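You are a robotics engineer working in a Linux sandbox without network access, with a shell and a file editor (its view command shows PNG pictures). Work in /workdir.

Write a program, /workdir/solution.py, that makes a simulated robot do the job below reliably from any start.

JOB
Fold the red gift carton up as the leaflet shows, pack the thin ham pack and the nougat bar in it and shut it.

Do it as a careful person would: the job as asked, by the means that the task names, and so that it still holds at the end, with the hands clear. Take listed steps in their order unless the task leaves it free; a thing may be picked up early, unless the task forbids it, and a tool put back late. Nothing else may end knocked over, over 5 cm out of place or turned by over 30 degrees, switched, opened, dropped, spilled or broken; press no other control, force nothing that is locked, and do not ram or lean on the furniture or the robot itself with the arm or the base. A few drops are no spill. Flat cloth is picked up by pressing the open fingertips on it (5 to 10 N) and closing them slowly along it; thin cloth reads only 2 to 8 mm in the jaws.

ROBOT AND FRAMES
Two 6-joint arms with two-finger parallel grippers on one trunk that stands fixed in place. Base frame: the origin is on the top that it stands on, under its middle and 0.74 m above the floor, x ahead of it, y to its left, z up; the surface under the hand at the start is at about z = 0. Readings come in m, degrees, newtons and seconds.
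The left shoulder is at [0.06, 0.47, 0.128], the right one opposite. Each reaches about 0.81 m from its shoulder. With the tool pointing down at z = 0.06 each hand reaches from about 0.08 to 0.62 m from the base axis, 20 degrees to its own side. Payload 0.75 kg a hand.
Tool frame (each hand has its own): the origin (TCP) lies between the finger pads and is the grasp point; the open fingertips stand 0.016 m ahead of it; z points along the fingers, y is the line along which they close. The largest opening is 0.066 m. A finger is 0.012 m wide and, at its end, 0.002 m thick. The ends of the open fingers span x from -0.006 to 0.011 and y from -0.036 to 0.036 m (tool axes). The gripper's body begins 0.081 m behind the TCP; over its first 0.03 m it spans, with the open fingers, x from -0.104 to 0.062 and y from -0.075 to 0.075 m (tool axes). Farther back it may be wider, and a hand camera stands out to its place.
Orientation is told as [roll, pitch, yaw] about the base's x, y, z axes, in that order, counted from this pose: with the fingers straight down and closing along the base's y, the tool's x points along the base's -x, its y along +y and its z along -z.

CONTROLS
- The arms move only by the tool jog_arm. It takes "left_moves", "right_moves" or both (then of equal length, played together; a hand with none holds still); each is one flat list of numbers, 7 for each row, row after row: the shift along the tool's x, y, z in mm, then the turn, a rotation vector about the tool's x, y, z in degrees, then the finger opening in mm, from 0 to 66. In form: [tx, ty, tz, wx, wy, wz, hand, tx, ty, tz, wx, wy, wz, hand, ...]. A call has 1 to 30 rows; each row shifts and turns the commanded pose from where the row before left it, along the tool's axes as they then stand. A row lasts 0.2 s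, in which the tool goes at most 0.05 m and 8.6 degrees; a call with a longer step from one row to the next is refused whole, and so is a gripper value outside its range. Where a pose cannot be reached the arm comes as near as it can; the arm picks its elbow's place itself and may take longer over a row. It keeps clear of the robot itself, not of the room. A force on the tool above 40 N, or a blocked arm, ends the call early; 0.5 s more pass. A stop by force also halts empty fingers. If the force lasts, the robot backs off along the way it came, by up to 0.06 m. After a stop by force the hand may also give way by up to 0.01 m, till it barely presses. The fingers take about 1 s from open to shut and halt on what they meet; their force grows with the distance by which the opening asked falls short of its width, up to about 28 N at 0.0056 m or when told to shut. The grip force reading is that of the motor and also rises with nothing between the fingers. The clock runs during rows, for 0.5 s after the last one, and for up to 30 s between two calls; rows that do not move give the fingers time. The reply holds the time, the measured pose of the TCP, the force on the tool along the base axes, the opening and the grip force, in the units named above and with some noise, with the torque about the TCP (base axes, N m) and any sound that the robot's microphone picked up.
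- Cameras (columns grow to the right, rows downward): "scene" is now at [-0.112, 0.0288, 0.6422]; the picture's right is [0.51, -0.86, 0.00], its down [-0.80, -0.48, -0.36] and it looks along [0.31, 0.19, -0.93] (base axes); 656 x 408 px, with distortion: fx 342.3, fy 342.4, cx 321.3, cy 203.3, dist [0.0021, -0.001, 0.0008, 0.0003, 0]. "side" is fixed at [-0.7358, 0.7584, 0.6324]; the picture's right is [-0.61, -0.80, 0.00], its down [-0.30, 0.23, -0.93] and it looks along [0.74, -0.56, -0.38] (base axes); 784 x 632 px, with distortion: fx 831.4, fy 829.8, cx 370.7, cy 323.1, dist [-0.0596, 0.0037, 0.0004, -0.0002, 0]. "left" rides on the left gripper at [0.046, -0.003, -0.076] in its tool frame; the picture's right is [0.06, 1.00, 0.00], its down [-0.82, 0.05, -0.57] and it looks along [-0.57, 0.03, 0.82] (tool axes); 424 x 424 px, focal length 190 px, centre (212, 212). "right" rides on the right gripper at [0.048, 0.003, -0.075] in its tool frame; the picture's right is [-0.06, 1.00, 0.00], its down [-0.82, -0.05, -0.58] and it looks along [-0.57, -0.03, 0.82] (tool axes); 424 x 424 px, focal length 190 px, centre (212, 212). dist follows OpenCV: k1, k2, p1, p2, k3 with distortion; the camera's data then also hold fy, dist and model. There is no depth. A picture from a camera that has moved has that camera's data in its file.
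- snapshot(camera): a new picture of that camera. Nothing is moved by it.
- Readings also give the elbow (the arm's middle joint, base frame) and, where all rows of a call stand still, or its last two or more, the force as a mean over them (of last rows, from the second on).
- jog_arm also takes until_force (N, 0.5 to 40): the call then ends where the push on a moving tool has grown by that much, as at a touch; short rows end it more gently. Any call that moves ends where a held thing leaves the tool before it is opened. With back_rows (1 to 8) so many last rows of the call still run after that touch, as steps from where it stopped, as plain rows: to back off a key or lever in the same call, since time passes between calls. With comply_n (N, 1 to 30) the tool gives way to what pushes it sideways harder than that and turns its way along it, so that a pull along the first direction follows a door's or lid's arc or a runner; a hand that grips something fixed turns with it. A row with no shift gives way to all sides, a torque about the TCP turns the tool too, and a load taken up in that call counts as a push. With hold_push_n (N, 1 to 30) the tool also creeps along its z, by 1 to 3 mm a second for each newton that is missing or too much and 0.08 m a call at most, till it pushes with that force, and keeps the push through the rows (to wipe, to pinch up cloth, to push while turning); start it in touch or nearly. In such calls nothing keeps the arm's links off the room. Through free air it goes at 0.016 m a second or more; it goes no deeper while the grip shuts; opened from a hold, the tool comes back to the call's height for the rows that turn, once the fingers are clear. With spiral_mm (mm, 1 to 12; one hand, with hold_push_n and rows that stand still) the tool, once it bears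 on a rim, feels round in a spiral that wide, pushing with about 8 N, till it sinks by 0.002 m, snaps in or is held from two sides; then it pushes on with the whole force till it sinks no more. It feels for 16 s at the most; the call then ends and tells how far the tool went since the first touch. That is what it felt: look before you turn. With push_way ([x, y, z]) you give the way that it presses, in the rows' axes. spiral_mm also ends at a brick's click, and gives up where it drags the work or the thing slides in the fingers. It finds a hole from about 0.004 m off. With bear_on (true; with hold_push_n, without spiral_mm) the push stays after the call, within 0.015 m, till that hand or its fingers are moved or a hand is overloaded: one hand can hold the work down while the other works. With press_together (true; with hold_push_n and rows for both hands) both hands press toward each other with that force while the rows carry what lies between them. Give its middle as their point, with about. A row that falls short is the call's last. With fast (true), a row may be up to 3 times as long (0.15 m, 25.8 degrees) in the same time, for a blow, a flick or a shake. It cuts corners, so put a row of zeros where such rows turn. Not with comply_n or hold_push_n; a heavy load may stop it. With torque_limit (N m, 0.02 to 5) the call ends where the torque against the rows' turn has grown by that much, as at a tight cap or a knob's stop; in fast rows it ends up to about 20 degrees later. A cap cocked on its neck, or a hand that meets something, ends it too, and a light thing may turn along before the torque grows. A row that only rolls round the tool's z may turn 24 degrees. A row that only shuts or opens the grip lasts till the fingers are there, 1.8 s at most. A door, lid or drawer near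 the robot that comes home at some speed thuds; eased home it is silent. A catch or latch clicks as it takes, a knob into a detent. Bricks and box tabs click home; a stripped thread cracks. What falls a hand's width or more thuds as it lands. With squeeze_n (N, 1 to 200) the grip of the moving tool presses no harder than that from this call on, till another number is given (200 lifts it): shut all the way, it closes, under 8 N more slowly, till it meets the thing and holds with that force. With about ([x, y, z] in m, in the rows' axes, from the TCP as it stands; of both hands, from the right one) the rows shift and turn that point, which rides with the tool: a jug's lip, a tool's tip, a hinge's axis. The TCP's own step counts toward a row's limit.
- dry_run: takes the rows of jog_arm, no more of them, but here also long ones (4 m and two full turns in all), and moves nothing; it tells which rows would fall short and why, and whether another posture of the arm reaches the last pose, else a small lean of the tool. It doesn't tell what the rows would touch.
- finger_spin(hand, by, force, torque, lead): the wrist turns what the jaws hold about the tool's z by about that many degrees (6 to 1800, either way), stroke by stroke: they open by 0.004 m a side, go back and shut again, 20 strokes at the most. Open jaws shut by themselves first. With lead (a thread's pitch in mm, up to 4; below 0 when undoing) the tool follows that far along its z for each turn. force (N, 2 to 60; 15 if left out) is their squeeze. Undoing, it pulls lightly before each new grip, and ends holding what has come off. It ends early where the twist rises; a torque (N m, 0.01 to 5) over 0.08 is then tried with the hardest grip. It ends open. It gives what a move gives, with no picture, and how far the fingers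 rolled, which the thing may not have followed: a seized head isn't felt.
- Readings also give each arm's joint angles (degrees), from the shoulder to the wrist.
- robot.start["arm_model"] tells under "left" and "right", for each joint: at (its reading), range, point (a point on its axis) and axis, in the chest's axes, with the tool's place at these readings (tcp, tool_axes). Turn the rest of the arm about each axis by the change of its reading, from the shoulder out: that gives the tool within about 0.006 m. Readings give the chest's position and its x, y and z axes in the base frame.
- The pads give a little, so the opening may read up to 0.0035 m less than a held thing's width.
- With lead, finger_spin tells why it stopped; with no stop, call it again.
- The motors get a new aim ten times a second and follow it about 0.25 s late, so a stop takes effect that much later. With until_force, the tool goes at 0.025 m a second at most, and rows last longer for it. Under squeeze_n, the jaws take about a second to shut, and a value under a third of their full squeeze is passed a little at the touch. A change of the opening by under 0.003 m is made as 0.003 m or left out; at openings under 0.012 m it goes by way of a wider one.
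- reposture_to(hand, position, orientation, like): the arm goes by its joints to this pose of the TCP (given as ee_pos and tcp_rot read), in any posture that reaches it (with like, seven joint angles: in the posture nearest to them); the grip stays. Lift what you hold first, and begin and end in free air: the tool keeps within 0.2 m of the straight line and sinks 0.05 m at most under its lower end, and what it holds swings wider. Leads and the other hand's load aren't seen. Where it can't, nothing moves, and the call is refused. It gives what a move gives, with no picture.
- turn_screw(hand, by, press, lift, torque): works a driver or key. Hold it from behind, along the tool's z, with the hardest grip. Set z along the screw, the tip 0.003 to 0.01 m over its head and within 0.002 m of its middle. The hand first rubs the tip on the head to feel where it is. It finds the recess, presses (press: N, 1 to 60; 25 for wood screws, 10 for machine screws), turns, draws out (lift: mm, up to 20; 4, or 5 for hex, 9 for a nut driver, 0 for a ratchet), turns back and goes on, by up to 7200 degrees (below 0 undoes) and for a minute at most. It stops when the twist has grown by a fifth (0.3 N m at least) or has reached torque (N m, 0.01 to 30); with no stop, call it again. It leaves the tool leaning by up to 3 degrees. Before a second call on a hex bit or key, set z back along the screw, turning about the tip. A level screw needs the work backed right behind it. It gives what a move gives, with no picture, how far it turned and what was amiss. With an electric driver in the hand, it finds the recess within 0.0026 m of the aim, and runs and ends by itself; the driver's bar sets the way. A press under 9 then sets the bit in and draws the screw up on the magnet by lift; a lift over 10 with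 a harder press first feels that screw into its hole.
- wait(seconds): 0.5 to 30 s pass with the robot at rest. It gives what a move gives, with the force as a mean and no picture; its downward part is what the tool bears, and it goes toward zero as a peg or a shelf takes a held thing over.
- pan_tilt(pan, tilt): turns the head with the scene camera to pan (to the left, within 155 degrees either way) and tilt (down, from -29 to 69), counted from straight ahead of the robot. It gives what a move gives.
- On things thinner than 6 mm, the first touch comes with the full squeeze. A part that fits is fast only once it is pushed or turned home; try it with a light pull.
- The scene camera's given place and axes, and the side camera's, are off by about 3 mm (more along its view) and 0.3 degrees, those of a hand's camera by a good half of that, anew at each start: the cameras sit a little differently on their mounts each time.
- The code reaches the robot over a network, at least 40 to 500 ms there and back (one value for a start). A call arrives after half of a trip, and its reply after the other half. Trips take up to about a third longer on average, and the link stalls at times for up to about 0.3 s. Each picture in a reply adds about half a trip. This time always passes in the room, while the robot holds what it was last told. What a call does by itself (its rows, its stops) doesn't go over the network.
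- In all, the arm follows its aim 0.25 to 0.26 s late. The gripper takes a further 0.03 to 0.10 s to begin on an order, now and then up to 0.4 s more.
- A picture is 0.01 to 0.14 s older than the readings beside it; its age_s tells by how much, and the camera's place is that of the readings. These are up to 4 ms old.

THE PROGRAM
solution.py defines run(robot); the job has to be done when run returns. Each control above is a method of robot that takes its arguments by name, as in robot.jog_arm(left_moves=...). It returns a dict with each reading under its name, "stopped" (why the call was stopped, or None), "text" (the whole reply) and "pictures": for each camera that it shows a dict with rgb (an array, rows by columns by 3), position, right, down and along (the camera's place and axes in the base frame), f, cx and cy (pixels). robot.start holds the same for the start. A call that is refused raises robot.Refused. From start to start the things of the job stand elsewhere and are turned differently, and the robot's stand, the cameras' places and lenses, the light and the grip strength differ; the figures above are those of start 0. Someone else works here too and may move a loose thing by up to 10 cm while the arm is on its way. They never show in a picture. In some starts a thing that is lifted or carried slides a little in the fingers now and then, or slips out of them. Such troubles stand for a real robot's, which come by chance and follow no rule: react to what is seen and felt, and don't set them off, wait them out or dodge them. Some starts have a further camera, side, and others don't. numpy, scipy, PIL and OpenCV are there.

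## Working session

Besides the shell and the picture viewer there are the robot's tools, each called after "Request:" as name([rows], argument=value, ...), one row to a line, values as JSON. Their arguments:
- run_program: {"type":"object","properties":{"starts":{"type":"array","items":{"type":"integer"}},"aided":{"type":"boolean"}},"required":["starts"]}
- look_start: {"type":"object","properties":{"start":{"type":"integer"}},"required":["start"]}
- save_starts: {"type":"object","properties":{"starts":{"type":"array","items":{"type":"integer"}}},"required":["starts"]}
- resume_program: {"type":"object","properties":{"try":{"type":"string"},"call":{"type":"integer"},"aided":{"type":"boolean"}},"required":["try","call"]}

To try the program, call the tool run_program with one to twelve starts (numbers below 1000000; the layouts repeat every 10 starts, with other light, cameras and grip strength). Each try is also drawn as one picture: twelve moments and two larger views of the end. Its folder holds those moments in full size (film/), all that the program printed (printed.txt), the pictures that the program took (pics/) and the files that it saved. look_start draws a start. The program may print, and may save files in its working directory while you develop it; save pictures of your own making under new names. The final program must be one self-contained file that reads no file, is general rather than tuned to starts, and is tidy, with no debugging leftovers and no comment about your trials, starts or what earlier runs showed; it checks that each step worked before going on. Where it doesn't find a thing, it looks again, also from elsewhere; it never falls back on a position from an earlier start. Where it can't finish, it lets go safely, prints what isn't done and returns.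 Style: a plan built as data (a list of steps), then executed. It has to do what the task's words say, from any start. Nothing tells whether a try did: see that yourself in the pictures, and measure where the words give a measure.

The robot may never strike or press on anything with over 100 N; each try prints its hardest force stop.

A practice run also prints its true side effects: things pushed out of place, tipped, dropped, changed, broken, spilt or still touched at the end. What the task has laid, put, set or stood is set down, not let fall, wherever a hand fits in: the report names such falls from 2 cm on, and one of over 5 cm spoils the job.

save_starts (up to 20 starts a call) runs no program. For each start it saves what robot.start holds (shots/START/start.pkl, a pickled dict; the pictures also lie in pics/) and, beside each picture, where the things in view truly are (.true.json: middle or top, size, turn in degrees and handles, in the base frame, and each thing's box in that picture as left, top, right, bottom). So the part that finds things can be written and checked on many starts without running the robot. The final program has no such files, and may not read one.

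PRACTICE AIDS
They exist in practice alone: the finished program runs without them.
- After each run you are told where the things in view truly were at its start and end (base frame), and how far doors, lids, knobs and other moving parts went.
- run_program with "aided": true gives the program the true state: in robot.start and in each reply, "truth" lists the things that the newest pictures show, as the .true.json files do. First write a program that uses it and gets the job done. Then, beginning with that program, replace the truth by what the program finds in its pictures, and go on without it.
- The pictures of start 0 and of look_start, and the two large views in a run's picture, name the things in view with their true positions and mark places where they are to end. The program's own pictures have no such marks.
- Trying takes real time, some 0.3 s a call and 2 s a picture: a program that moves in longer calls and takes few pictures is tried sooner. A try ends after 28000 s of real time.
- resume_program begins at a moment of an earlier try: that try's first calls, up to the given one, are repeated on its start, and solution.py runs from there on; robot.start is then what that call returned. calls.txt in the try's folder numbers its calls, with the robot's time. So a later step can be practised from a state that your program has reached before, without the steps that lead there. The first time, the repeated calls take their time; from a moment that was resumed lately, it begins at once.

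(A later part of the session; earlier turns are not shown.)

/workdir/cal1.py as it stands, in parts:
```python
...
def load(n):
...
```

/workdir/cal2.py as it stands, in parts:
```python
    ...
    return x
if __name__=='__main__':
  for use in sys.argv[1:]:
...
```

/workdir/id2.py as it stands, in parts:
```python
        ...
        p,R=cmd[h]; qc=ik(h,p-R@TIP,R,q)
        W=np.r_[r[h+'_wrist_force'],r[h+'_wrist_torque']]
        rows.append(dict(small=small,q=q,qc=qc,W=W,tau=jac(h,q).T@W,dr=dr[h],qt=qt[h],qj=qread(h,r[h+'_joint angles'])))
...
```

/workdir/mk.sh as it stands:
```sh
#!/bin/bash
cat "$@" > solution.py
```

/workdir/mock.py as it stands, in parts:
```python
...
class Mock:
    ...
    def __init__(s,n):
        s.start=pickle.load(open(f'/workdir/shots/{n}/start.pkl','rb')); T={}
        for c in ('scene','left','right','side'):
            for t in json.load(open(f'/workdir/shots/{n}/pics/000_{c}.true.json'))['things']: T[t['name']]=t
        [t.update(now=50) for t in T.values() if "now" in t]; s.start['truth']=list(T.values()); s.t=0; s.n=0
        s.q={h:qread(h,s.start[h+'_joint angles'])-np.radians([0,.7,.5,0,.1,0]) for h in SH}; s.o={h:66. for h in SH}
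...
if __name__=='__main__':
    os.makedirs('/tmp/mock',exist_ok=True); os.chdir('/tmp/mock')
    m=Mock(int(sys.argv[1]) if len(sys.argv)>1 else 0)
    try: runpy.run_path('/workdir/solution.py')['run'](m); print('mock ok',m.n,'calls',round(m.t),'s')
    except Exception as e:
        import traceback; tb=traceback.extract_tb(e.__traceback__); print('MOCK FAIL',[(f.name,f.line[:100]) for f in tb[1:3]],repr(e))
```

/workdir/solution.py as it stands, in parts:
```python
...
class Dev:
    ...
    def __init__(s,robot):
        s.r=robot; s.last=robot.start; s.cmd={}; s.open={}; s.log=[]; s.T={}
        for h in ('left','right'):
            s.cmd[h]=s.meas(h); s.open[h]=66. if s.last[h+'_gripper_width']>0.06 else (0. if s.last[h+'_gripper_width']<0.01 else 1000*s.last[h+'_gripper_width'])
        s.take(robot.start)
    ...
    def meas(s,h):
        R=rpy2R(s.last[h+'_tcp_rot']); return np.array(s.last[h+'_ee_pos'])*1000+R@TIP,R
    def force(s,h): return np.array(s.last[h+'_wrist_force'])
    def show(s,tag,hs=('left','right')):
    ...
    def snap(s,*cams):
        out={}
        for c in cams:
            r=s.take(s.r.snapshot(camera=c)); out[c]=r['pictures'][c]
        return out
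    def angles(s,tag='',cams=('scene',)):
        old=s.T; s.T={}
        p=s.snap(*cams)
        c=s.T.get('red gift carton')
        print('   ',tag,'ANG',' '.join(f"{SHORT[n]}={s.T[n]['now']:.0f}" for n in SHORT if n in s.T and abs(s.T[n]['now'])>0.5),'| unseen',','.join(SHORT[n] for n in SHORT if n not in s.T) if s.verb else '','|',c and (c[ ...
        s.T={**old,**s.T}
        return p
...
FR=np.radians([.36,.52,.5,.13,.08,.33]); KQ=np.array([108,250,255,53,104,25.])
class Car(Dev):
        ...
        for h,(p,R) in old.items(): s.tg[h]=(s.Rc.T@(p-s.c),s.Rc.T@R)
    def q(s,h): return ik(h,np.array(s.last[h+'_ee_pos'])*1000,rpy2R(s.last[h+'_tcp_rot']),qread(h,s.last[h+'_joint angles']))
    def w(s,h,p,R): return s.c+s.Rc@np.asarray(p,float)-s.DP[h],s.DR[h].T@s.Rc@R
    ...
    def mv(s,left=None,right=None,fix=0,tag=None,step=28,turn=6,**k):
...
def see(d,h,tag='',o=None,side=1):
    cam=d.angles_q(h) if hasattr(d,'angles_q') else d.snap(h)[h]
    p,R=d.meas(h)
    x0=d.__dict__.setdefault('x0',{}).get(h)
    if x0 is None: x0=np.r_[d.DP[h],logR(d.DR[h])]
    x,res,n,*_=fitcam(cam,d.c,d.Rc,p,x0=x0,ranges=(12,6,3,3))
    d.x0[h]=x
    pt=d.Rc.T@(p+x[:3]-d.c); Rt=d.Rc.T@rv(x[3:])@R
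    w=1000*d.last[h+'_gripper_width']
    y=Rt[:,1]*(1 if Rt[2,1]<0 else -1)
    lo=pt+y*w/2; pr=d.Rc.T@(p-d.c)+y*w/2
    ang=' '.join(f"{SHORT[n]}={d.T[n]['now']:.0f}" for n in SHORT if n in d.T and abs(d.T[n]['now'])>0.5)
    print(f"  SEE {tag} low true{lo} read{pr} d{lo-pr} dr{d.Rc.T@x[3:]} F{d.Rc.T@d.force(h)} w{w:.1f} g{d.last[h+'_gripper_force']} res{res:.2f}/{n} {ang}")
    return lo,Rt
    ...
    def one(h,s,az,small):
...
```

View /workdir/v/id_left.png

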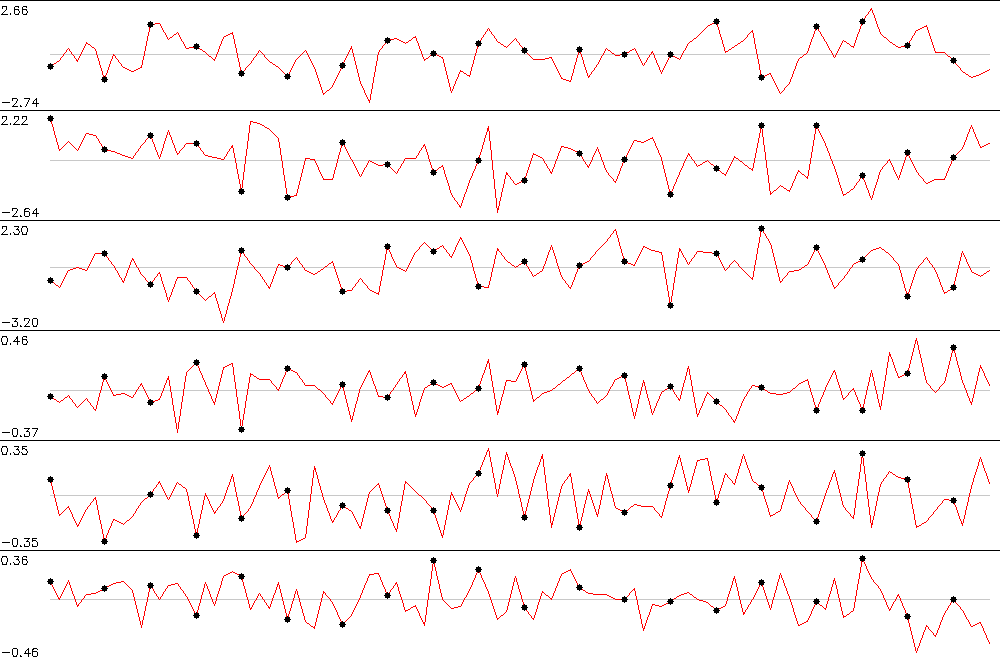

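```bash
cd /workdir
mkdir -p src old && mv e[0-9]*.py id[0-9].py old/ && cat > src/a_motion.py <<'E'
"""Fold the gift carton, pack the ham and the nougat in it, and shut it.

Lengths are in mm, angles in degrees and forces in N unless a name says otherwise.
The carton's frame has its origin under the middle of the floor panel, x along the
long walls, y toward the lid and z up.
"""
from dataclasses import dataclass

import cv2
import numpy as np
from scipy.ndimage import map_coordinates
from scipy.optimize import least_squares
from scipy.spatial.transform import Rotation

LEFT, RIGHT = "left", "right"
OTHER = {LEFT: RIGHT, RIGHT: LEFT}
SIDE = {LEFT: -1, RIGHT: 1}


class Failed(Exception):
    """A step could not be carried out."""


# ---------------------------------------------------------------- geometry

def turn(x=0.0, y=0.0, z=0.0):
    """Matrix of a rotation vector in degrees."""
    return cv2.Rodrigues(np.radians([float(x), float(y), float(z)]))[0]


def turn_vector(matrix):
    return np.degrees(Rotation.from_matrix(matrix).as_rotvec())


def cos(angle):
    return np.cos(np.radians(angle))


def sin(angle):
    return np.sin(np.radians(angle))


def wrap(angle):
    return (angle + 180.0) % 360.0 - 180.0


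def aim(camera, lean=0.0, toward=0.0):
    """Tool axes: fingers down, the hand camera on the side `camera` (an azimuth),
    then the gripper's body leant by `lean` toward the azimuth `toward`."""
    return (turn(-lean * sin(toward), lean * cos(toward), 0) @ turn(z=camera)
            @ np.diag([1.0, -1.0, -1.0]))


# ---------------------------------------------------------------- the arms

SHOULDER = {LEFT: np.array([60.0, 470.0, 128.0]), RIGHT: np.array([60.0, -470.0, 128.0])}
UPPER_ARM, FOREARM, HAND_LENGTH = np.array([60.0, 0.0, 300.0]), 300.0, 199.7
FLANGE = np.array([[0.0, 0.0, 1.0], [0.0, 1.0, 0.0], [-1.0, 0.0, 0.0]])
POINTING_DOWN = np.diag([-1.0, 1.0, -1.0])
FINGERTIP = np.array([3.0, 0.0, 16.0])
JOINT_SIGN = {LEFT: np.array([-1, 1, 1, -1, 1, -1]), RIGHT: np.ones(6)}
JOINT_LOW = np.array([-172.0, -101.0, 5.0, -172.0, -102.0, -172.0])
JOINT_HIGH = np.array([172.0, 67.0, 175.0, 172.0, 123.0, 172.0])
STIFFNESS = np.radians([108.0, 250.0, 255.0, 53.0, 104.0, 25.0])   # N m per degree
FRICTION_LAG = np.array([0.31, 0.08, 0.48, 0.19, 0.12, 0.32])
LAG_PER_LOAD = np.array([0.0, 0.147, 0.0, 0.0, 0.0, 0.0])


def chain(hand, q):
    """Fingertip, tool axes, joint axes and joint places for the joint angles q."""
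    waist = turn(z=q[0])
    upper = waist @ turn(y=q[1])
    fore = upper @ turn(y=q[2] - 90)
    rolled = fore @ turn(x=q[3])
    bent = rolled @ turn(y=q[4])
    axes = bent @ turn(x=q[5]) @ FLANGE
    shoulder = SHOULDER[hand]
    elbow = shoulder + upper @ UPPER_ARM
    wrist = elbow + fore[:, 0] * FOREARM
    tip = wrist + axes[:, 2] * HAND_LENGTH + axes @ FINGERTIP
    joint_axes = np.array([waist[:, 2], waist[:, 1], waist[:, 1], fore[:, 0], rolled[:, 1], bent[:, 0]])
    return tip, axes, joint_axes, np.array([shoulder, shoulder, elbow, wrist, wrist, wrist])


def forward(hand, q):
    return chain(hand, q)[:2]


def inverse(hand, tip, axes, near):
    """The joint angles within range that are nearest to `near`, or None."""
    wrist = tip - axes @ FINGERTIP - axes[:, 2] * HAND_LENGTH - SHOULDER[hand]
    upper = np.linalg.norm(UPPER_ARM)
    crook = np.degrees(np.arctan2(UPPER_ARM[0], UPPER_ARM[2]))
    stretch = (wrist @ wrist - upper ** 2 - FOREARM ** 2) / (2 * upper * FOREARM)
    if abs(stretch) > 0.985:
        return None
    bend = np.degrees(np.arccos(stretch))
    q0 = np.degrees(np.arctan2(wrist[1], wrist[0]))
    q1 = np.degrees(np.arctan2(np.hypot(*wrist[:2]), wrist[2])
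                    - np.arctan2(FOREARM * sin(bend), upper + FOREARM * stretch)) - crook
    q2 = bend + crook
    m = (turn(z=q0) @ turn(y=q1 + q2 - 90)).T @ axes @ FLANGE.T
    found = []
    for s in (1, -1):
        q = np.r_[q0, q1, q2, np.degrees([np.arctan2(s * m[1, 0], -s * m[2, 0]),
                                          s * np.arccos(np.clip(m[0, 0], -1, 1)),
                                          np.arctan2(s * m[0, 1], s * m[0, 2])])]
        if np.all(q > JOINT_LOW) and np.all(q < JOINT_HIGH):
            found.append(q)
    return min(found, key=lambda q: np.abs(q - near).sum(), default=None)


def joint_loads(hand, q, push):
    """Joint torques (N m): from the arm's own weight, and from pushing with the fingertip."""
    tip, axes, joint_axes, places = chain(hand, q)
    shoulder, elbow, wrist = places[0], places[2], places[3]
    centres = np.array([(shoulder + elbow) / 2, (elbow + wrist) / 2, wrist + 0.15 * (elbow - wrist),
                        wrist + 40 * axes[:, 2], tip - axes @ [28, 0, 121]])
    weights = np.array([3.98, 2.84, 1.99, 1.42, 3.41])
    carried = np.arange(1, 6)[None, :] >= np.arange(6)[:, None]
    levers = np.cross(joint_axes[:, None], centres[None] - places[:, None]) / 1000
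    return -(levers[..., 2] * carried) @ weights, np.cross(joint_axes, tip - places) @ push / 1000


@dataclass
class To:
    """A waypoint; what is left out stays as it was.

    With `jaw` (a direction) the point is that of the fingertip on that side, not the
    middle between the two. `push` is the force to bear on whatever is there. `free`
    goes there by the joints instead of along a straight line.
    """
    point: object = None
    axes: object = None
    gap: float = None
    push: object = None
    jaw: object = None
    speed: float = 130.0
    seconds: float = 0.0
    free: bool = False


class Arm:
    """One arm: its calibration, its aim, and the rows that take it to a new aim."""

    def __init__(self, hand, reading):
        self.hand = hand
        self.offset = np.zeros(6)       # true joint angles less the read ones
        self.gap = 1000 * reading[hand + "_gripper_width"]
        self.adopt(reading)

    def read_pose(self, reading):
        axes = Rotation.from_euler("xyz", reading[self.hand + "_tcp_rot"], degrees=True).as_matrix()
        axes = axes @ POINTING_DOWN
        return 1000 * np.array(reading[self.hand + "_ee_pos"]) + axes @ FINGERTIP, axes

    def read_joints(self, reading):
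        coarse = np.delete(reading[self.hand + "_joint angles"], 2) * JOINT_SIGN[self.hand]
        fine = inverse(self.hand, *self.read_pose(reading), coarse)
        return coarse if fine is None or np.abs(fine - coarse).max() > 2 else fine

    def adopt(self, reading):
        """Take the measured pose as the aim, as the robot does after a stop."""
        self.q = self.read_joints(reading) + self.offset
        self.sent = self.read_pose(reading)
        self.lag, self.push = np.zeros(6), np.zeros(3)

    def command(self, q, push):
        """The pose to ask for so that the soft arm comes to q and pushes as wanted."""
        weight, pushing = joint_loads(self.hand, q, push)
        lag = (FRICTION_LAG + LAG_PER_LOAD * np.abs(weight)) * self.lag
        return forward(self.hand, q - self.offset + lag + (pushing - weight) / STIFFNESS)

    def rows_to(self, tip, axes, gap, push, way):
        tip0, axes0 = forward(self.hand, self.q)
        q0, gap0, push0 = self.q, self.gap, self.push
        twist = turn_vector(axes0.T @ axes)
        if way.free:
            goal = inverse(self.hand, tip, axes, q0)
            if goal is None:
                raise Failed(f"the {self.hand} hand cannot reach {tip.round()}")
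            change = np.abs(goal - q0)
            count = max(change[:3].sum() / 4, change[1:].sum() / 9, np.linalg.norm(twist) / 6)
        else:
            count = np.linalg.norm(twist) / min(7, way.speed / 8)
        count = max(count, np.linalg.norm(tip - tip0) / (0.2 * way.speed),
                    np.linalg.norm(push - push0) / 7, way.seconds / 0.2, 1)
        count = int(np.ceil(count - 1e-6))
        rows = []
        for share in np.arange(1, count + 1) / count:
            if way.free:
                q = q0 + share * (goal - q0)
            else:
                q = inverse(self.hand, tip0 + share * (tip - tip0), axes0 @ turn(*(share * twist)), self.q)
                if q is None or np.abs(q - self.q).max() > 40:
                    raise Failed(f"the {self.hand} hand cannot reach {tip.round()}")
            self.lag = np.clip(self.lag + (q - self.q) / 0.08, -1, 1)
            self.q, self.gap, self.push = q, gap0 + share * (gap - gap0), push0 + share * (push - push0)
            rows += self.rows_for(*self.command(q, self.push))
        return rows

    def rows_for(self, tip, axes):
        """The row, or rows if it is far, from the last pose sent to this one."""
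        tip0, axes0 = self.sent
        twist = turn_vector(axes0.T @ axes)
        shift = (tip - axes @ FINGERTIP) - (tip0 - axes0 @ FINGERTIP)
        count = int(max(np.linalg.norm(shift) / 49, np.linalg.norm(twist) / 8.5)) + 1
        self.sent = tip, axes
        return [[*((axes0 @ turn(*(twist * i / count))).T @ shift / count), *(twist / count), self.gap]
                for i in range(count)]


class Rig:
    """Both arms, moved in a frame on the table.

    In the carton's frame the left hand's waypoints are mirrored, so that +x is each
    hand's own side and one set of figures serves both ends of the carton.
    """

    def __init__(self, robot):
        self.robot = robot
        self.reading = robot.start
        self.arms = {hand: Arm(hand, robot.start) for hand in (LEFT, RIGHT)}
        self.use_frame()

    def use_frame(self, place=(0.0, 0.0, 0.0), mirrored=False):
        self.origin = np.array([place[0], place[1], 0.0])
        self.frame = {hand: turn(z=place[2]) @ np.diag([SIDE[hand] if mirrored else 1, 1, 1])
                      for hand in self.arms}

    def to_base(self, hand, axes):
        frame = self.frame[hand]
        return frame @ axes @ np.diag([1, np.linalg.det(frame), 1])

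    def tip(self, hand):
        """Where the middle between the fingertips is, by the latest reading."""
        arm = self.arms[hand]
        tip = forward(hand, arm.read_joints(self.reading) + arm.offset)[0]
        return self.frame[hand].T @ (tip - self.origin)

    def width(self, hand):
        return 1000 * self.reading[hand + "_gripper_width"]

    def rows(self, hand, ways):
        arm, frame, rows = self.arms[hand], self.frame[hand], []
        for way in ways:
            tip, axes = forward(hand, arm.q)
            axes = axes if way.axes is None else self.to_base(hand, way.axes)
            gap = arm.gap if way.gap is None else way.gap
            push = arm.push if way.push is None else frame @ np.array(way.push, float)
            if way.point is not None:
                tip = self.origin + frame @ np.array(way.point, float)
                if way.jaw is not None:
                    tip = tip - axes[:, 1] * np.sign(axes[:, 1] @ frame @ way.jaw) * gap / 2
            rows += arm.rows_to(tip, axes, gap, push, way)
        return rows

    def move(self, ways, **options):
        """Play the hands' waypoints together; `ways` maps a hand to its list."""
        before = {hand: dict(vars(arm)) for hand, arm in self.arms.items()}
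        try:
            rows = {hand: self.rows(hand, hand_ways) for hand, hand_ways in ways.items()}
        except Failed:
            for hand, arm in self.arms.items():
                vars(arm).update(before[hand])
            raise
        count = max(map(len, rows.values()))
        for hand, hand_rows in rows.items():
            hand_rows += [[0, 0, 0, 0, 0, 0, self.arms[hand].gap]] * (count - len(hand_rows))
        for first in range(0, count, 30):
            moves = {hand + "_moves": [round(float(v), 4) for row in hand_rows[first:first + 30] for v in row]
                     for hand, hand_rows in rows.items()}
            self.reading = self.robot.jog_arm(**moves, **options)
            if self.reading["stopped"]:
                for hand in rows:
                    self.arms[hand].adopt(self.reading)
                raise Failed(f"a move was stopped: {self.reading['stopped']}")

    def pause(self, seconds):
        self.reading = self.robot.wait(seconds=seconds)

    def anchor(self, hand):
        """Give a hand in free air an absolute aim, from which its rows then count."""
        arm = self.arms[hand]
        arm.adopt(self.reading)
        tip, axes = arm.command(arm.q, arm.push)
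        self.reading = self.robot.reposture_to(
            hand=hand, position=list((tip - axes @ FINGERTIP) / 1000),
            orientation=list(Rotation.from_matrix(axes @ POINTING_DOWN).as_euler("xyz", degrees=True)),
            like=list(self.reading[hand + "_joint angles"]))
        arm.sent = tip, axes
E
cat > aid.py <<'E'


# ================= DEV AIDS
import builtins, pickle, sys
_LOG=open('log.txt','w')
def print(*a,**k): builtins.print(*a,file=_LOG,flush=True)
np.set_printoptions(precision=1,suppress=True,linewidth=200)
SHORT={'front wall':'F','back wall':'B','lid':'lid','tuck flap':'tuck'}
for s_ in ('left','right'):
    for n_,k_ in (('front ear','fe'),('back ear','be'),('outer wall','o'),('wall top','t'),('inner wall','i'),('lid wing','w')): SHORT[s_+' '+n_]=s_[0].upper()+k_
OFF0={LEFT:np.array([1.4,.1,-.05,-2,2.2,3.4]),RIGHT:np.array([-.15,.27,-.22,.77,-.3,.8])}
class Dev(Rig):
    def __init__(s,robot,resume=False):
        super().__init__(robot); s.T={}; s.ang={}; s.place=None; s.calls=0
        for h,a in s.arms.items(): a.offset=OFF0[h]; a.adopt(s.reading)
        if not resume: s.reading=robot.pan_tilt(pan=0,tilt=58)
        elif 'left_ee_pos' not in s.reading: s.pause(.5)
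        for h in s.arms: s.anchor(h)
        s.look('start'); s.sync()
    def move(s,ways,**k):
        super().move(ways,**k); s.sound()
    def pause(s,t):
        super().pause(t); s.sound()
    def sound(s):
        x=[l for l in s.reading['text'].split('\n') if l and not l.startswith(('left_','right_','chest','head','time_s')) and 'joints allow' not in l and 'stops so' not in l]
        if x: print('      !!',s.reading['time_s'],*x)
    def truth(s,cams=('scene',)):
        seen={}; s.pics={}
        for c in cams:
            r=s.robot.snapshot(camera=c); s.pics[c]=r['pictures'][c]; tr=r.get('truth') or []
            for t in tr: seen[t['name'].replace('red gift carton ','')]=t
        s.T.update(seen); return seen
    def look(s,tag='',cams=('scene','side'),hands=()):
        seen=s.truth(cams); o=''
        for n,k in SHORT.items():
            if n in seen:
                a=seen[n]['now']
                if abs(a-s.ang.get(k,0))>.7: o+=f' {k}={a:.0f}'; s.ang[k]=a
        c=s.T['red gift carton']; pl=np.array([c['centre'][0]*1000,c['centre'][1]*1000,c['yaw']])
        if s.place is not None:
            d=np.r_[turn(z=-s.place[2])[:2,:2]@(pl-s.place)[:2],wrap(pl[2]-s.place[2])]
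            if np.abs(d).max()>.9: o+=f' moved{d}'
        if c['tilt']>1: o+=f" tilt={c['tilt']}"
        for h in hands:
            a=s.arms[h]; tg=s.frame[h].T@(forward(h,a.q)[0]-s.origin)
            o+=f" |{h[0]} e{s.tip(h)-tg} F{s.frame[h].T@np.array(s.reading[h+'_wrist_force'])} w{s.width(h):.1f}"
        print(f"{tag} [{s.reading['time_s']}]{o}")
    def sync(s):
        c=s.T['red gift carton']; s.place=np.array([c['centre'][0]*1000,c['centre'][1]*1000,c['yaw']]); s.use_frame(s.place,True)
    def assume(s,**a):
        if hasattr(s.robot,'angles'): s.robot.angles.update(a)
E
cat > geo.py <<'E'
"kinematic stand-in with clearances:  python geo.py [start] [-v]"
import sys,pickle,json,runpy,os,numpy as np,cv2
from scipy.spatial import cKDTree, ConvexHull
exec(open('/workdir/src/a_motion.py').read())
def box(x,y,z): return np.array([[a,b,c] for a in x for b in y for c in z],float)
def grip_parts(w):
    P={}
    for s,n in ((1,'fingerA'),(-1,'fingerB')):
        P[n]=np.vstack([box((-3,9),(s*w/2,s*(w/2+1.5)),(16,)),box((-22,22),(s*(w/2+4.2),s*(w/2+25)),(-35,)),box((-28,26),(s*(w/2+5.3),s*(w/2+25)),(-48,)),box((-26,16),(s*(w/2+5.3),s*(w/2+25)),(-70,))])
    P['rail']=box((-26,16),(-76,76),(-96,-70)); P['cam']=box((30,63),(-21,21),(-100,-68)); P['motor']=box((-40,12),(-20,20),(-132,-96)); P['dummy']=box((-116,-60),(-21,21),(-136,-95)); P['wrist']=box((-30,30),(-30,30),(-215,-132))
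    return {k:v-FINGERTIP for k,v in P.items()}
_c={}
def cloud(V,step=3.):
    key=(V.round(1).tobytes(),step)
    if key not in _c:
        out=[]
        for a,b,c in V[ConvexHull(V,qhull_options='QJ').simplices]:
            n=int(max(np.linalg.norm(b-a),np.linalg.norm(c-a),np.linalg.norm(c-b))/step)+1; i,j=np.mgrid[:n+1,:n+1]; m=i+j<=n
            out.append(a+np.outer(i[m]/n,b-a)+np.outer(j[m]/n,c-a))
        P=np.vstack(out); _c[key]=P[np.unique((P/step*1.3).round(),axis=0,return_index=True)[1]]
    return _c[key]
PAN=[('floor',None,None,None,[(-85.6,-43.5),(85.6,-43.5),(85.6,43.5),(-85.6,43.5)]),
 ('F','floor',(0,-43.5),(-1,0),[(-82.3,-43.5),(-82.3,-96.3),(82.3,-96.3),(82.3,-43.5)]),('B','floor',(0,43.5),(1,0),[(-82.3,43.5),(-82.3,96.5),(82.3,96.5),(82.3,43.5)]),
 ('lid','B',(0,96.5),(1,0),[(-74.3,96.5),(-74.3,180.3),(74.3,180.3),(74.3,96.5)]),('tuck','lid',(0,180.3),(1,0),[(-70,180.3),(-69,210),(-63,223),(-55,227),(55,227),(63,223),(69,210),(70,180.3)])]
for s,n in ((-1,'L'),(1,'R')):
    m=lambda P:[(s*x,y) for x,y in P]; ear=[(82.3,47),(118,47),(122.5,52),(122,80),(98,94),(82.3,96.3)]
    PAN+=[(n+'fe','F',(s*82.3,0),(0,-s),m([(x,-y) for x,y in ear])),(n+'be','B',(s*82.3,0),(0,-s),m(ear)),(n+'o','floor',(s*85.6,0),(0,-s),m([(85.6,-45),(138.7,-45),(138.7,45),(85.6,45)])),
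     (n+'t',n+'o',(s*138.7,0),(0,-s),m([(138.7,-41),(145.5,-41),(145.5,41),(138.7,41)])),(n+'i',n+'t',(s*145.5,0),(0,-s),m([(145.5,-41),(197,-38),(197,38),(145.5,41)])),
     (n+'w','lid',(s*74.3,0),(0,-s),m([(74.3,99),(85,101),(100,113),(112,128),(118,140),(118,160),(74.3,175)]))]
def carton(ang,place):
    T={None:(turn(z=place[2]),np.array([place[0],place[1],0.]))}; out={}
    for n,par,piv,ax,poly in PAN:
        R,t=T[par]
        if piv: r=turn(*(np.r_[ax,0]*ang.get(n,0))); p=np.r_[piv,1.5]; R,t=R@r,t+R@(p-r@p)
        T[n]=R,t; out[n]=(np.array([[x,y,z] for x,y in poly for z in (0,3.)]),R,t)
    return out
def depth(V,P):
    "signed distance bound of points P to hull V"
    key=V.round(1).tobytes()
    if key not in _c: _c[key]=np.unique(ConvexHull(V).equations.round(4),axis=0)
    E=_c[key]; return (P@E[:,:3].T+E[:,3]).max(1).min()
def clearances(poses,gaps,ang,place,lim=8):
    out={}; G={}
    for h,(p,R) in poses.items(): G[h]={k:(V,cloud(V,2. if k[0]=='f' else 6.)@R.T+p) for k,V in grip_parts(round(gaps[h]/2)*2).items()}
    C=carton(ang,place)
    for h in G:
        for k,(V,P) in G[h].items():
            n=h[0]+'.'+k; out[n,'table']=P[:,2].min(); out[n,'post']=(np.hypot(P[:,0]+P[:,2]*.15,P[:,1])-np.where(P[:,2]<80,52,25)).min()
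            for m,(W,R,t) in C.items():
                Q=(P-t)@R
                if np.all(Q.min(0)<W.max(0)+lim) and np.all(Q.max(0)>W.min(0)-lim): out[n,m]=depth(W,Q)
    if len(G)==2:
        p,R=poses[RIGHT]
        for k,(V,P) in G[LEFT].items():
            Q=(P-p)@R
            for m,(W,_) in G[RIGHT].items():
                if np.all(Q.min(0)<W.max(0)+30) and np.all(Q.max(0)>W.min(0)-30): out['l.'+k,'r.'+m]=depth(W,Q)-15
    return {k:v for k,v in out.items() if v<lim}
def draw(poses,gaps,ang,place,views=((0,89),(0,0),(90,0),(35,30)),size=330,scale=.75):
    F=[]; Rc=turn(z=place[2]); c=np.array([place[0],place[1],0])
    for m,(W,R,t) in carton(ang,place).items(): F.append((W@R.T+t,(60,60,220)))
    for h,(p,R) in poses.items():
        for k,V in grip_parts(gaps[h]).items(): F.append((V@R.T+p,(200,120,60) if h==LEFT else (60,160,60)))
    ims=[]
    for az,el in views:
        im=np.full((size,size,3),255,np.uint8); M=turn(x=el-90)@turn(z=-az); T=[]
        for V,col in F:
            U=((V-c)@Rc-[0,20,80])@M.T; H=ConvexHull(U,qhull_options='QJ')
            T+=[(U[s],col,e) for s,e in zip(H.simplices,H.equations) if e[2]>0]
        zb=np.full((size,size),-1e9)
        for U,col,e in T:
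            m=np.zeros((size,size),np.uint8); cv2.fillConvexPoly(m,np.c_[size/2+U[:,0]*scale,size/2-U[:,1]*scale].round().astype(np.int32),1); y,x=np.nonzero(m)
            z=np.clip(-(e[0]*(x-size/2)/scale+e[1]*(size/2-y)/scale+e[3])/max(e[2],1e-3),U[:,2].min(),U[:,2].max()); k=z>zb[y,x]; zb[y[k],x[k]]=z[k]; im[y[k],x[k]]=np.array(col)*(.65+.35*(e[:3]@[.4,.6,.7]))
        ims.append(im)
    return np.hstack(ims)
class Refused(Exception): pass
class Mock:
    Refused=Refused
    def __init__(s,n):
        s.start=pickle.load(open(f'/workdir/shots/{n}/start.pkl','rb')); T={}
        for c in ('scene','left','right','side'):
            for t in json.load(open(f'/workdir/shots/{n}/pics/000_{c}.true.json'))['things']: T[t['name']]=t
        s.start['truth']=list(T.values()); s.t=0; s.n=0; s.angles={}; s.frames=[]; s.rig=None
        s.q={h:np.delete(s.start[h+'_joint angles'],2)*JOINT_SIGN[h] for h in SIDE}; s.o={h:66. for h in SIDE}; s.cmd={h:forward(h,s.q[h]) for h in SIDE}
    def rep(s):
        s.n+=1; r=dict(stopped=None,text='',pictures={},time_s=round(s.t,1))
        for h in SIDE:
            q=s.rig.arms[h].q-s.rig.arms[h].offset if s.rig else s.q[h]; p,R=forward(h,q); r[h+'_ee_pos']=list((p-R@FINGERTIP)/1000); r[h+'_tcp_rot']=list(Rotation.from_matrix(R@POINTING_DOWN).as_euler('xyz',degrees=True))
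            r[h+'_wrist_force']=[0,0,0];r[h+'_wrist_torque']=[0,0,0];r[h+'_gripper_width']=s.o[h]/1000;r[h+'_gripper_force']=0
            r[h+'_joint angles']=list(np.insert(q*JOINT_SIGN[h],2,0))
        return r
    def jog_arm(s,left_moves=None,right_moves=None,**k):
        for h,m in ((LEFT,left_moves),(RIGHT,right_moves)):
            if m is None: continue
            m=np.reshape(m,(-1,7)); assert len(m)<=30
            for row in m:
                assert np.linalg.norm(row[:3])<=50 and np.linalg.norm(row[3:6])<=8.6 and 0<=row[6]<=66.2,(h,row)
                p,R=s.cmd[h]; R2=R@turn(*row[3:6]); s.cmd[h]=(p-R@FINGERTIP+R@row[:3]+R2@FINGERTIP,R2); q=inverse(h,*s.cmd[h],s.q[h])
                if q is None: print('   CMD UNREACHABLE',h,s.cmd[h][0].round())
                else: s.q[h]=q
                s.o[h]=row[6]
        s.t+=.7+.2*len(left_moves or right_moves)/7; return s.rep()
    def reposture_to(s,hand,position,orientation,like=None):
        R=Rotation.from_euler('xyz',orientation,degrees=True).as_matrix()@POINTING_DOWN; s.cmd[hand]=(np.array(position)*1000+R@FINGERTIP,R); return s.rep()
    def snapshot(s,camera): s.t+=.4; return dict(pictures={camera:s.start['pictures'][camera]},truth=s.start['truth'])
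    def pan_tilt(s,**k): return s.rep()
    def wait(s,seconds): s.t+=seconds; return s.rep()
def main():
    os.makedirs('/tmp/mock',exist_ok=True); os.chdir('/tmp/mock'); args=[a for a in sys.argv[1:] if a[0]!='-']
    m=Mock(int(args[0]) if args else 0); G={}; exec(compile(open('/workdir/solution.py').read(),'solution.py','exec'),G)
    trace={LEFT:[],RIGHT:[]}; rf=G['Arm'].rows_for; mv=G['Rig'].move; shots=[]
    def rows_for(a,*x): r=rf(a,*x); trace[a.hand]+=[(a.q,a.gap)]*len(r); return r
    def move(rig,ways,**k):
        m.rig=rig; [v.clear() for v in trace.values()]; now={h:[(a.q,a.gap)] for h,a in rig.arms.items()}; mv(rig,ways,**k)
        f=sys._getframe(1)
        while f.f_code.co_name=='move': f=f.f_back
        tr={h:now[h]+trace[h] for h in now}; n=max(map(len,tr.values())); worst={}
        place=getattr(m,'place',None) or (*rig.origin[:2],np.degrees(np.arctan2(rig.frame[RIGHT][1,0],rig.frame[RIGHT][0,0])))
        a1=dict(m.angles); a0=getattr(m,'prev',a1); m.prev=a1
        for i in list(range(1,n,2))+[n-1]:
            S={h:tr[h][min(i,len(tr[h])-1)] for h in tr}; P={h:forward(h,S[h][0]) for h in S}; W={h:S[h][1] for h in S}
            ang={k:a0.get(k,0)+(a1[k]-a0.get(k,0))*i/(n-1) for k in a1}
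            if '-q' not in sys.argv:
                for k,v in clearances(P,W,ang,place).items():
                    if v<worst.get(k,(99,))[0]: worst[k]=(v,i)
        skip=lambda k,v: 'finger' in k[0] and not k[1].startswith('r.') and k[1]!='post' and '-f' not in sys.argv
        o=' '.join(f'{a}/{b}:{v:.0f}@{i}' for (a,b),(v,i) in worst.items() if not skip((a,b),v))
        if o or '-v' in sys.argv: print(f'{f.f_code.co_name}:{f.f_lineno-G["Dev"].assume.__code__.co_firstlineno-1} n={n-1}',o,*([f'{h[0]}{S[h][0].round().astype(int)}' for h in ways] if '-v' in sys.argv else []))
        shots.append((P,W,a1,place))
    G['Arm'].rows_for=rows_for; G['Rig'].move=move
    try: G['run'](m); print('mock ok',m.n,'calls',round(m.t),'s')
    except Exception as e:
        import traceback; tb=traceback.extract_tb(e.__traceback__); print('MOCK FAIL',[(f.name,f.lineno-G["Dev"].assume.__code__.co_firstlineno-1) for f in tb[1:5]],repr(e))
    pickle.dump(shots,open('/workdir/v/shots.pkl','wb'))
if __name__=='__main__': main()
E
cat > show.py <<'E'
from geo import *
S=pickle.load(open('/workdir/v/shots.pkl','rb')); cv2.imwrite('/workdir/v/g.png',np.vstack([draw(*S[int(i)]) for i in sys.argv[1:]]))
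E
cat > x1.py <<'E'
def hold(d,h,p,axes,force=24,side=(0,0)):
    d.move({h:[To((p[0],p[1],90),axes,0,free=True),To((p[0],p[1],14)),To((p[0],p[1],4),speed=40),To(push=(*side,-force))]})
def arc(y0,way,r,a,x): return (x,y0+way*r*cos(a),1.5+r*sin(a))
def edge_lift(d,h,x,y0,r,angles,push,lean=10,gap=40):
    A=aim(0,lean,-90); J=(0,-1,0); y=y0-r
    d.move({h:[To((x,y-9,80),A,gap,jaw=J,free=True),To((x,y-9,10),jaw=J),To((x,y-9,0),jaw=J,speed=40),To(push=(0,0,-5),seconds=.4)]}); 
    d.move({h:[To((x,y,0),jaw=J,push=(0,push+3,-5),seconds=1)]}); d.look('pushed',hands=(h,))
    for a in angles:
        lift=min(a/10,1)*250/r
        d.move({h:[To(arc(y0,-1,r,a,x),jaw=J,push=(0,push*cos(a)+lift*sin(a),-push*sin(a)+lift*cos(a)),speed=30)]}); d.look(f'at {a}',hands=(h,))
def run(robot):
    d=Dev(robot)
    d.move({RIGHT:[To((60,-120,150),aim(0,10,-90),40,free=True)]})
    hold(d,LEFT,(0,0),aim(0,50,0),30,(0,-10)); d.look('held',hands=(LEFT,))
    edge_lift(d,RIGHT,25,-43.5,53,(3,8,13,16),17)
    d.pause(10); d.look('waited')
    J=(0,-1,0)
    d.move({RIGHT:[To(push=(0,0,0)),To((25,-110,12),jaw=J)]}); d.look('released'); d.pause(3); d.look('released')
    A=aim(0,32,-90)
    d.move({RIGHT:[To((25,-108,10),A,jaw=J),To((25,-108,0),jaw=J,speed=40),To(push=(0,0,-3),seconds=.4),To((25,-95,0),jaw=J,push=(0,8,-3),seconds=1)]}); d.look('pushed',hands=(RIGHT,))
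    for a,r in ((12,50),(25,47),(45,43),(70,42),(90,42)):
        d.move({RIGHT:[To(arc(-43.5,-1,r,a-5,25),jaw=J,push=(0,5,2*cos(a)),speed=30)]}); d.look(f'at {a}',hands=(RIGHT,))
    d.pause(10); d.look('waited',hands=(RIGHT,))
    d.move({RIGHT:[To((25,-110,45),jaw=J,push=(0,0,0),speed=40)]}); d.look('released'); d.pause(3); d.look('released')
    d.move({RIGHT:[To((25,-110,80),jaw=J),To((25,-55,80),aim(0),0),To((25,-55,40)),To((25,-75,28),speed=40),To((25,-85,4),speed=30),To(push=(0,0,-6))]}); d.look('flat',hands=(RIGHT,)); d.pause(10)
    d.move({RIGHT:[To(push=(0,0,0)),To((25,-70,40),speed=40),To((25,-55,80))]}); d.look('released'); d.pause(5); d.look('released')
    d.move({LEFT:[To(push=(0,0,0)),To((0,0,80))]})
E
cat mk.sh last.sh; ./mk.sh src/a_motion.py aid.py x1.py; time python geo.py 0 -v
```

```text
#!/bin/bash
cat "$@" > solution.py
#!/bin/bash
ls -d runs/*/ | sort | tail -${1:-1} | head -1
run:13 n=19  r[ 74  10  89  -9  76 -24]
hold:2 n=42  l[ -53   26  114 -106   21  125]
edge_lift:6 n=12 l.dummy/r.rail:-5@7 l.rail/r.dummy:4@11 r[ 72  28  92 -11  56 -22]
edge_lift:7 n=5 l.rail/r.dummy:3@5 l.dummy/r.rail:5@3 r[ 71  29  90 -11  56 -23]
edge_lift:10 n=1 l.rail/r.dummy:7@1 l.dummy/r.rail:3@1 r[ 71  28  90 -10  57 -23]
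edge_lift:10 n=1 l.dummy/r.rail:2@1 r[ 71  28  90 -10  58 -24]
edge_lift:10 n=1 l.dummy/r.rail:-1@1 r[ 71  28  89 -10  58 -24]
edge_lift:10 n=1 l.dummy/r.rail:-1@1 r[ 71  27  89 -10  59 -24]
run:18 n=4 l.dummy/r.rail:-1@1 r[ 73  27  92 -11  58 -22]
run:20 n=13  r[ 81  26 100 -41  50   7]
run:22 n=2  r[ 80  25 100 -40  51   5]
run:22 n=2  r[ 80  24  99 -39  52   3]
run:22 n=3 l.dummy/r.rail:2@3 r[ 78  24  97 -38  53   0]
run:22 n=4 l.dummy/r.rail:-10@4 r[ 76  24  95 -37  53  -3]
run:22 n=3 l.dummy/r.fingerB:1@3 l.dummy/r.rail:-10@1 r[ 75  25  93 -37  54  -5]
run:24 n=8 l.dummy/r.fingerB:5@1 l.dummy/r.rail:-10@1 r[ 82  21  99 -38  56   3]
run:25 n=18 l.dummy/r.rail:-10@7 l.dummy/r.fingerB:-6@7 l.dummy/r.motor:-1@9 l.dummy/r.dummy:-2@9 l.motor/r.dummy:4@9 l.dummy/r.wrist:-1@9 l.wrist/r.dummy:-0@9 l.rail/r.dummy:2@18 r[ 68  31  86   0  63 -32]
run:26 n=8 l.rail/r.dummy:2@1 l.dummy/r.rail:-10@7 l.dummy/r.wrist:7@5 l.wrist/r.dummy:7@5 l.dummy/r.fingerB:-6@8 l.dummy/r.motor:-1@8 l.dummy/r.dummy:-2@8 r[ 65  29  74   0  77 -35]
run:27 n=8 l.dummy/r.fingerB:-6@1 l.dummy/r.rail:-10@1 l.dummy/r.motor:-1@1 l.dummy/r.dummy:-2@1 l.motor/r.dummy:-1@7 l.dummy/r.wrist:-11@8 l.wrist/r.dummy:-11@8 l.fingerB/r.fingerB:6@8 l.rail/r.dummy:2@8 l[-53  16 111 -73  21  90]
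mock ok 29 calls 104 s
real	0m6.530s
user	0m5.489s
sys	0m0.194s
```

```bash
cd /workdir && sed -i 's/hold(d,LEFT,(0,0),aim(0,50,0),30,(0,-10))/hold(d,LEFT,(5,5),aim(40,52,40),30,(0,-10))/; s/To((25,-55,80),aim(0),0),To((25,-55,40)),To((25,-75,28),speed=40),To((25,-85,4),speed=30)/To((55,-45,80),aim(0,10,0),0),To((55,-45,40)),To((55,-75,28),speed=40),To((55,-85,4),speed=30)/; s/To((25,-70,40),speed=40),To((25,-55,80))/To((55,-70,40),speed=40),To((55,-55,80))/; s/To((0,0,80))/To((20,20,80))/' x1.py && ./mk.sh src/a_motion.py aid.py x1.py; python geo.py 0
```

```text
hold:2 n=37 l.cam/B:5@33 l.cam/lid:8@33 l.cam/Lbe:5@33
edge_lift:6 n=12 l.cam/B:5@1 l.cam/lid:8@1 l.cam/Lbe:5@1
edge_lift:7 n=5 l.cam/B:5@1 l.cam/lid:8@1 l.cam/Lbe:5@1
edge_lift:10 n=1 l.cam/B:5@1 l.cam/lid:8@1 l.cam/Lbe:5@1
edge_lift:10 n=1 l.cam/B:5@1 l.cam/lid:8@1 l.cam/Lbe:5@1
edge_lift:10 n=1 l.cam/B:5@1 l.cam/lid:8@1 l.cam/Lbe:5@1
edge_lift:10 n=1 l.cam/B:5@1 l.cam/lid:8@1 l.cam/Lbe:5@1
run:18 n=4 l.cam/B:5@1 l.cam/lid:8@1 l.cam/Lbe:5@1
run:20 n=13 l.cam/B:5@1 l.cam/lid:8@1 l.cam/Lbe:5@1
run:22 n=2 l.cam/B:5@1 l.cam/lid:8@1 l.cam/Lbe:5@1
run:22 n=2 l.cam/B:5@1 l.cam/lid:8@1 l.cam/Lbe:5@1
run:22 n=3 l.cam/B:5@1 l.cam/lid:8@1 l.cam/Lbe:5@1
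run:22 n=4 l.cam/B:5@1 l.cam/lid:8@1 l.cam/Lbe:5@1
run:22 n=3 l.cam/B:5@1 l.cam/lid:8@1 l.cam/Lbe:5@1 l.dummy/r.rail:2@3
run:24 n=8 l.cam/B:5@1 l.cam/lid:8@1 l.cam/Lbe:5@1 l.dummy/r.rail:5@1
run:25 n=20 l.cam/B:5@1 l.cam/lid:8@1 l.cam/Lbe:5@1 l.dummy/r.dummy:7@9
run:26 n=8 l.cam/B:5@1 l.cam/lid:8@1 l.cam/Lbe:5@1
run:27 n=9 l.cam/B:5@1 l.cam/lid:8@1 l.cam/Lbe:5@1
mock ok 29 calls 103 s
```

```bash
cd /workdir && sed -i 's/aim(40,52,40)/aim(40,48,40)/' x1.py && ./mk.sh src/a_motion.py aid.py x1.py
```

```text
(no output)
```

Request:
run_program(starts=[0], aided=true)

```text
start 0: the program ran to its end; ended at 112 s after 73 calls; force stops 0; side effects: none; picture: runs/029_start0/film.png
truly, at the start (base frame, m): red gift carton middle [0.316, 0.006, 0.002], turned -80.0 degrees; thin ham pack middle [0.217, 0.285, 0.009], turned -9.0 degrees; red gift carton inside top [0.32, 0.006, 0.003], turned -80.0 degrees; nougat bar middle [0.104, -0.055, 0.008], turned 67.0 degrees; red gift carton right outer wall middle [0.336, -0.105, 0.002], turned to -0.0 degrees (shut 90.0, open 0.0); red gift carton right wall top middle [0.341, -0.135, 0.002], turned to -0.0 degrees (shut 90.0, open 0.0); red gift carton right inner wall middle [0.346, -0.163, 0.002], turned to -0.0 degrees (shut 90.0, open 0.0); red gift carton right back ear middle [0.401, -0.082, 0.002], turned to 0.0 degrees (shut 90.0, open 0.0); red gift carton right front ear middle [0.267, -0.106, 0.002], turned to -0.0 degrees (shut 90.0, open 0.0); red gift carton back wall middle [0.385, 0.018, 0.002], turned to -0.0 degrees (shut 90.0, open 0.0); red gift carton front wall middle [0.247, -0.007, 0.002], turned to 0.0 degrees (shut 90.0, open 0.0); gift box leaflet middle [0.626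, 0.24, 0.133], turned -75.0 degrees; red gift carton right lid wing middle [0.469, -0.062, 0.002], turned to 0.0 degrees (shut 90.0, open 0.0); red gift carton lid middle [0.452, 0.03, 0.002], turned to -0.0 degrees (shut 90.0, open 0.0); red gift carton left inner wall middle [0.286, 0.174, 0.002], turned to -0.0 degrees (shut 90.0, open 0.0); red gift carton left lid wing middle [0.435, 0.122, 0.002], turned to 0.0 degrees (shut 90.0, open 0.0)
truly, at the end (base frame, m): red gift carton middle [0.318, 0.006, 0.002], turned -79.0 degrees; thin ham pack middle [0.217, 0.285, 0.009], turned -9.0 degrees; red gift carton inside top [0.322, 0.007, 0.003], turned -79.0 degrees; nougat bar middle [0.104, -0.055, 0.008], turned 67.0 degrees; red gift carton right front ear middle [0.27, -0.105, 0.007], turned to 0.1 degrees (shut 90.0, open 0.0); red gift carton back wall middle [0.387, 0.019, 0.002], turned to 0.0 degrees (shut 90.0, open 0.0); red gift carton front wall middle [0.25, -0.006, 0.007], turned to 12.5 degrees (shut 90.0, open 0.0); red gift carton left back ear middle [0.367, 0.118, 0.002], turned to 0.0 degrees (shut 90.0, open 0.0); red gift carton right outer wall middle [0.339, -0.104, 0.002], turned to 0.1 degrees (shut 90.0, open 0.0); red gift carton left outer wall middle [0.297, 0.117, 0.002], turned to 0.1 degrees (shut 90.0, open 0.0); red gift carton right wall top middle [0.344, -0.134, 0.002], turned to -0.0 degrees (shut 90.0, open 0.0); red gift carton left front ear middle [0.233, 0.093, 0.007], turned to 0.1 degrees (shut 90.0, open 0.0); red gift carton lid middle [0.454, 0.032, 0.002], turned to -0.0 degrees (shut 90.0, open 0.0); red gift carton left wall top middle [0.292, 0.146, 0.002], turned to -0.0 degrees (shut 90.0, open 0.0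); red gift carton left lid wing middle [0.437, 0.123, 0.002], turned to -0.0 degrees (shut 90.0, open 0.0); red gift carton right inner wall middle [0.349, -0.162, 0.002], turned to -0.0 degrees (shut 90.0, open 0.0)
truly, parts that move: red gift carton right outer wall turns from 90 (shut) to 0 (open) degrees: -0 at the start, -0 to 0.1 on the way, 0.1 at the end; red gift carton right wall top turns from 90 (shut) to 0 (open) degrees: -0 at the start, -0 to -0 on the way, -0 at the end; red gift carton right inner wall turns from 90 (shut) to 0 (open) degrees: -0 at the start, -0 to -0 on the way, -0 at the end; red gift carton right back ear turns from 90 (shut) to 0 (open) degrees: 0 at the start, 0 to 0 on the way, 0 at the end; red gift carton right front ear turns from 90 (shut) to 0 (open) degrees: -0 at the start, -0 to 0.1 on the way, 0.1 at the end; red gift carton back wall turns from 90 (shut) to 0 (open) degrees: -0 at the start, -0 to -0 on the way, 0 at the end; red gift carton front wall turns from 90 (shut) to 0 (open) degrees: 0 at the start, 0 to 81.7 on the way, 12.5 at the end; red gift carton right lid wing turns from 90 (shut) to 0 (open) degrees: 0 at the start, 0 to 0 on the way, 0 at the end
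```

```bash
cd /workdir && cat $(./last.sh)log.txt
```

```text
start [3.5]
held [17.6] |l e[ -7.1 -25.9   2.8] F[-2.8  2.  38.9] w0.0
pushed [23.4] |r e[ 1.9  2.7 -0.4] F[  5.9 -18.3   7.6] w42.2
at 3 [25.2] F=3 |r e[ 1.9  2.9 -2.6] F[  1.  -13.1  -3.2] w42.6
at 8 [26.9] F=9 |r e[ 1.8  3.  -1.5] F[  0.4 -11.9  -3.6] w42.2
at 13 [28.7] F=12 |r e[ 1.8  2.9 -2.6] F[  1.7 -11.9  -3.9] w42.2
at 16 [30.4] F=15 moved[0.2 1.  0. ] |r e[ 2.2  2.5 -2.9] F[  0.4 -13.4  -4. ] w42.2
waited [42.0] F=19 moved[0.3 2.  1. ]
released [44.3] F=6 moved[0.3 2.  1. ]
released [48.9] moved[0.3 2.  1. ]
pushed [53.1] moved[0.3 2.  1. ] |r e[0.1 4.4 0.3] F[ 3.5 -5.6  4.2] w40.3
at 12 [55.0] F=14 moved[0.3 2.  1. ] |r e[ 1.7  4.4 -0.9] F[-0.3 -1.3 -4.1] w40.3
at 25 [57.0] F=21 moved[0.3 2.  1. ] |r e[ 2.4 -0.3 -2.9] F[-1.1 -2.4 -6.6] w40.7
at 45 [59.1] F=34 moved[0.3 2.  1. ] |r e[ 1.4 -5.9 -4.7] F[ 1.9 -7.1 -3.6] w41.0
at 70 [61.4] F=58 moved[0.3 2.  1. ] |r e[-0.9 -4.3 -2.4] F[-0.  -4.7 -3.6] w40.7
at 90 [63.5] F=78 moved[0.3 2.  1. ] |r e[-1.  -3.2  0.2] F[ 4.3 -7.5  0.7] w40.7
waited [75.1] F=82 moved[0.3 2.  1. ] |r e[-1.  -0.3  0.4] F[ 1.3 -4.7  0. ] w40.3
released [78.2] F=47 moved[0.3 2.  1. ]
released [82.7] moved[0.3 2.  1. ]
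flat [88.3] F=0 moved[0.3 2.  1. ] |r e[ 1.8  3.3 -1.1] F[ 0.1  2.9 10.4] w0.0
released [102.1] F=12 moved[0.3 2.  1. ]
released [108.7] moved[0.3 2.  1. ]
```

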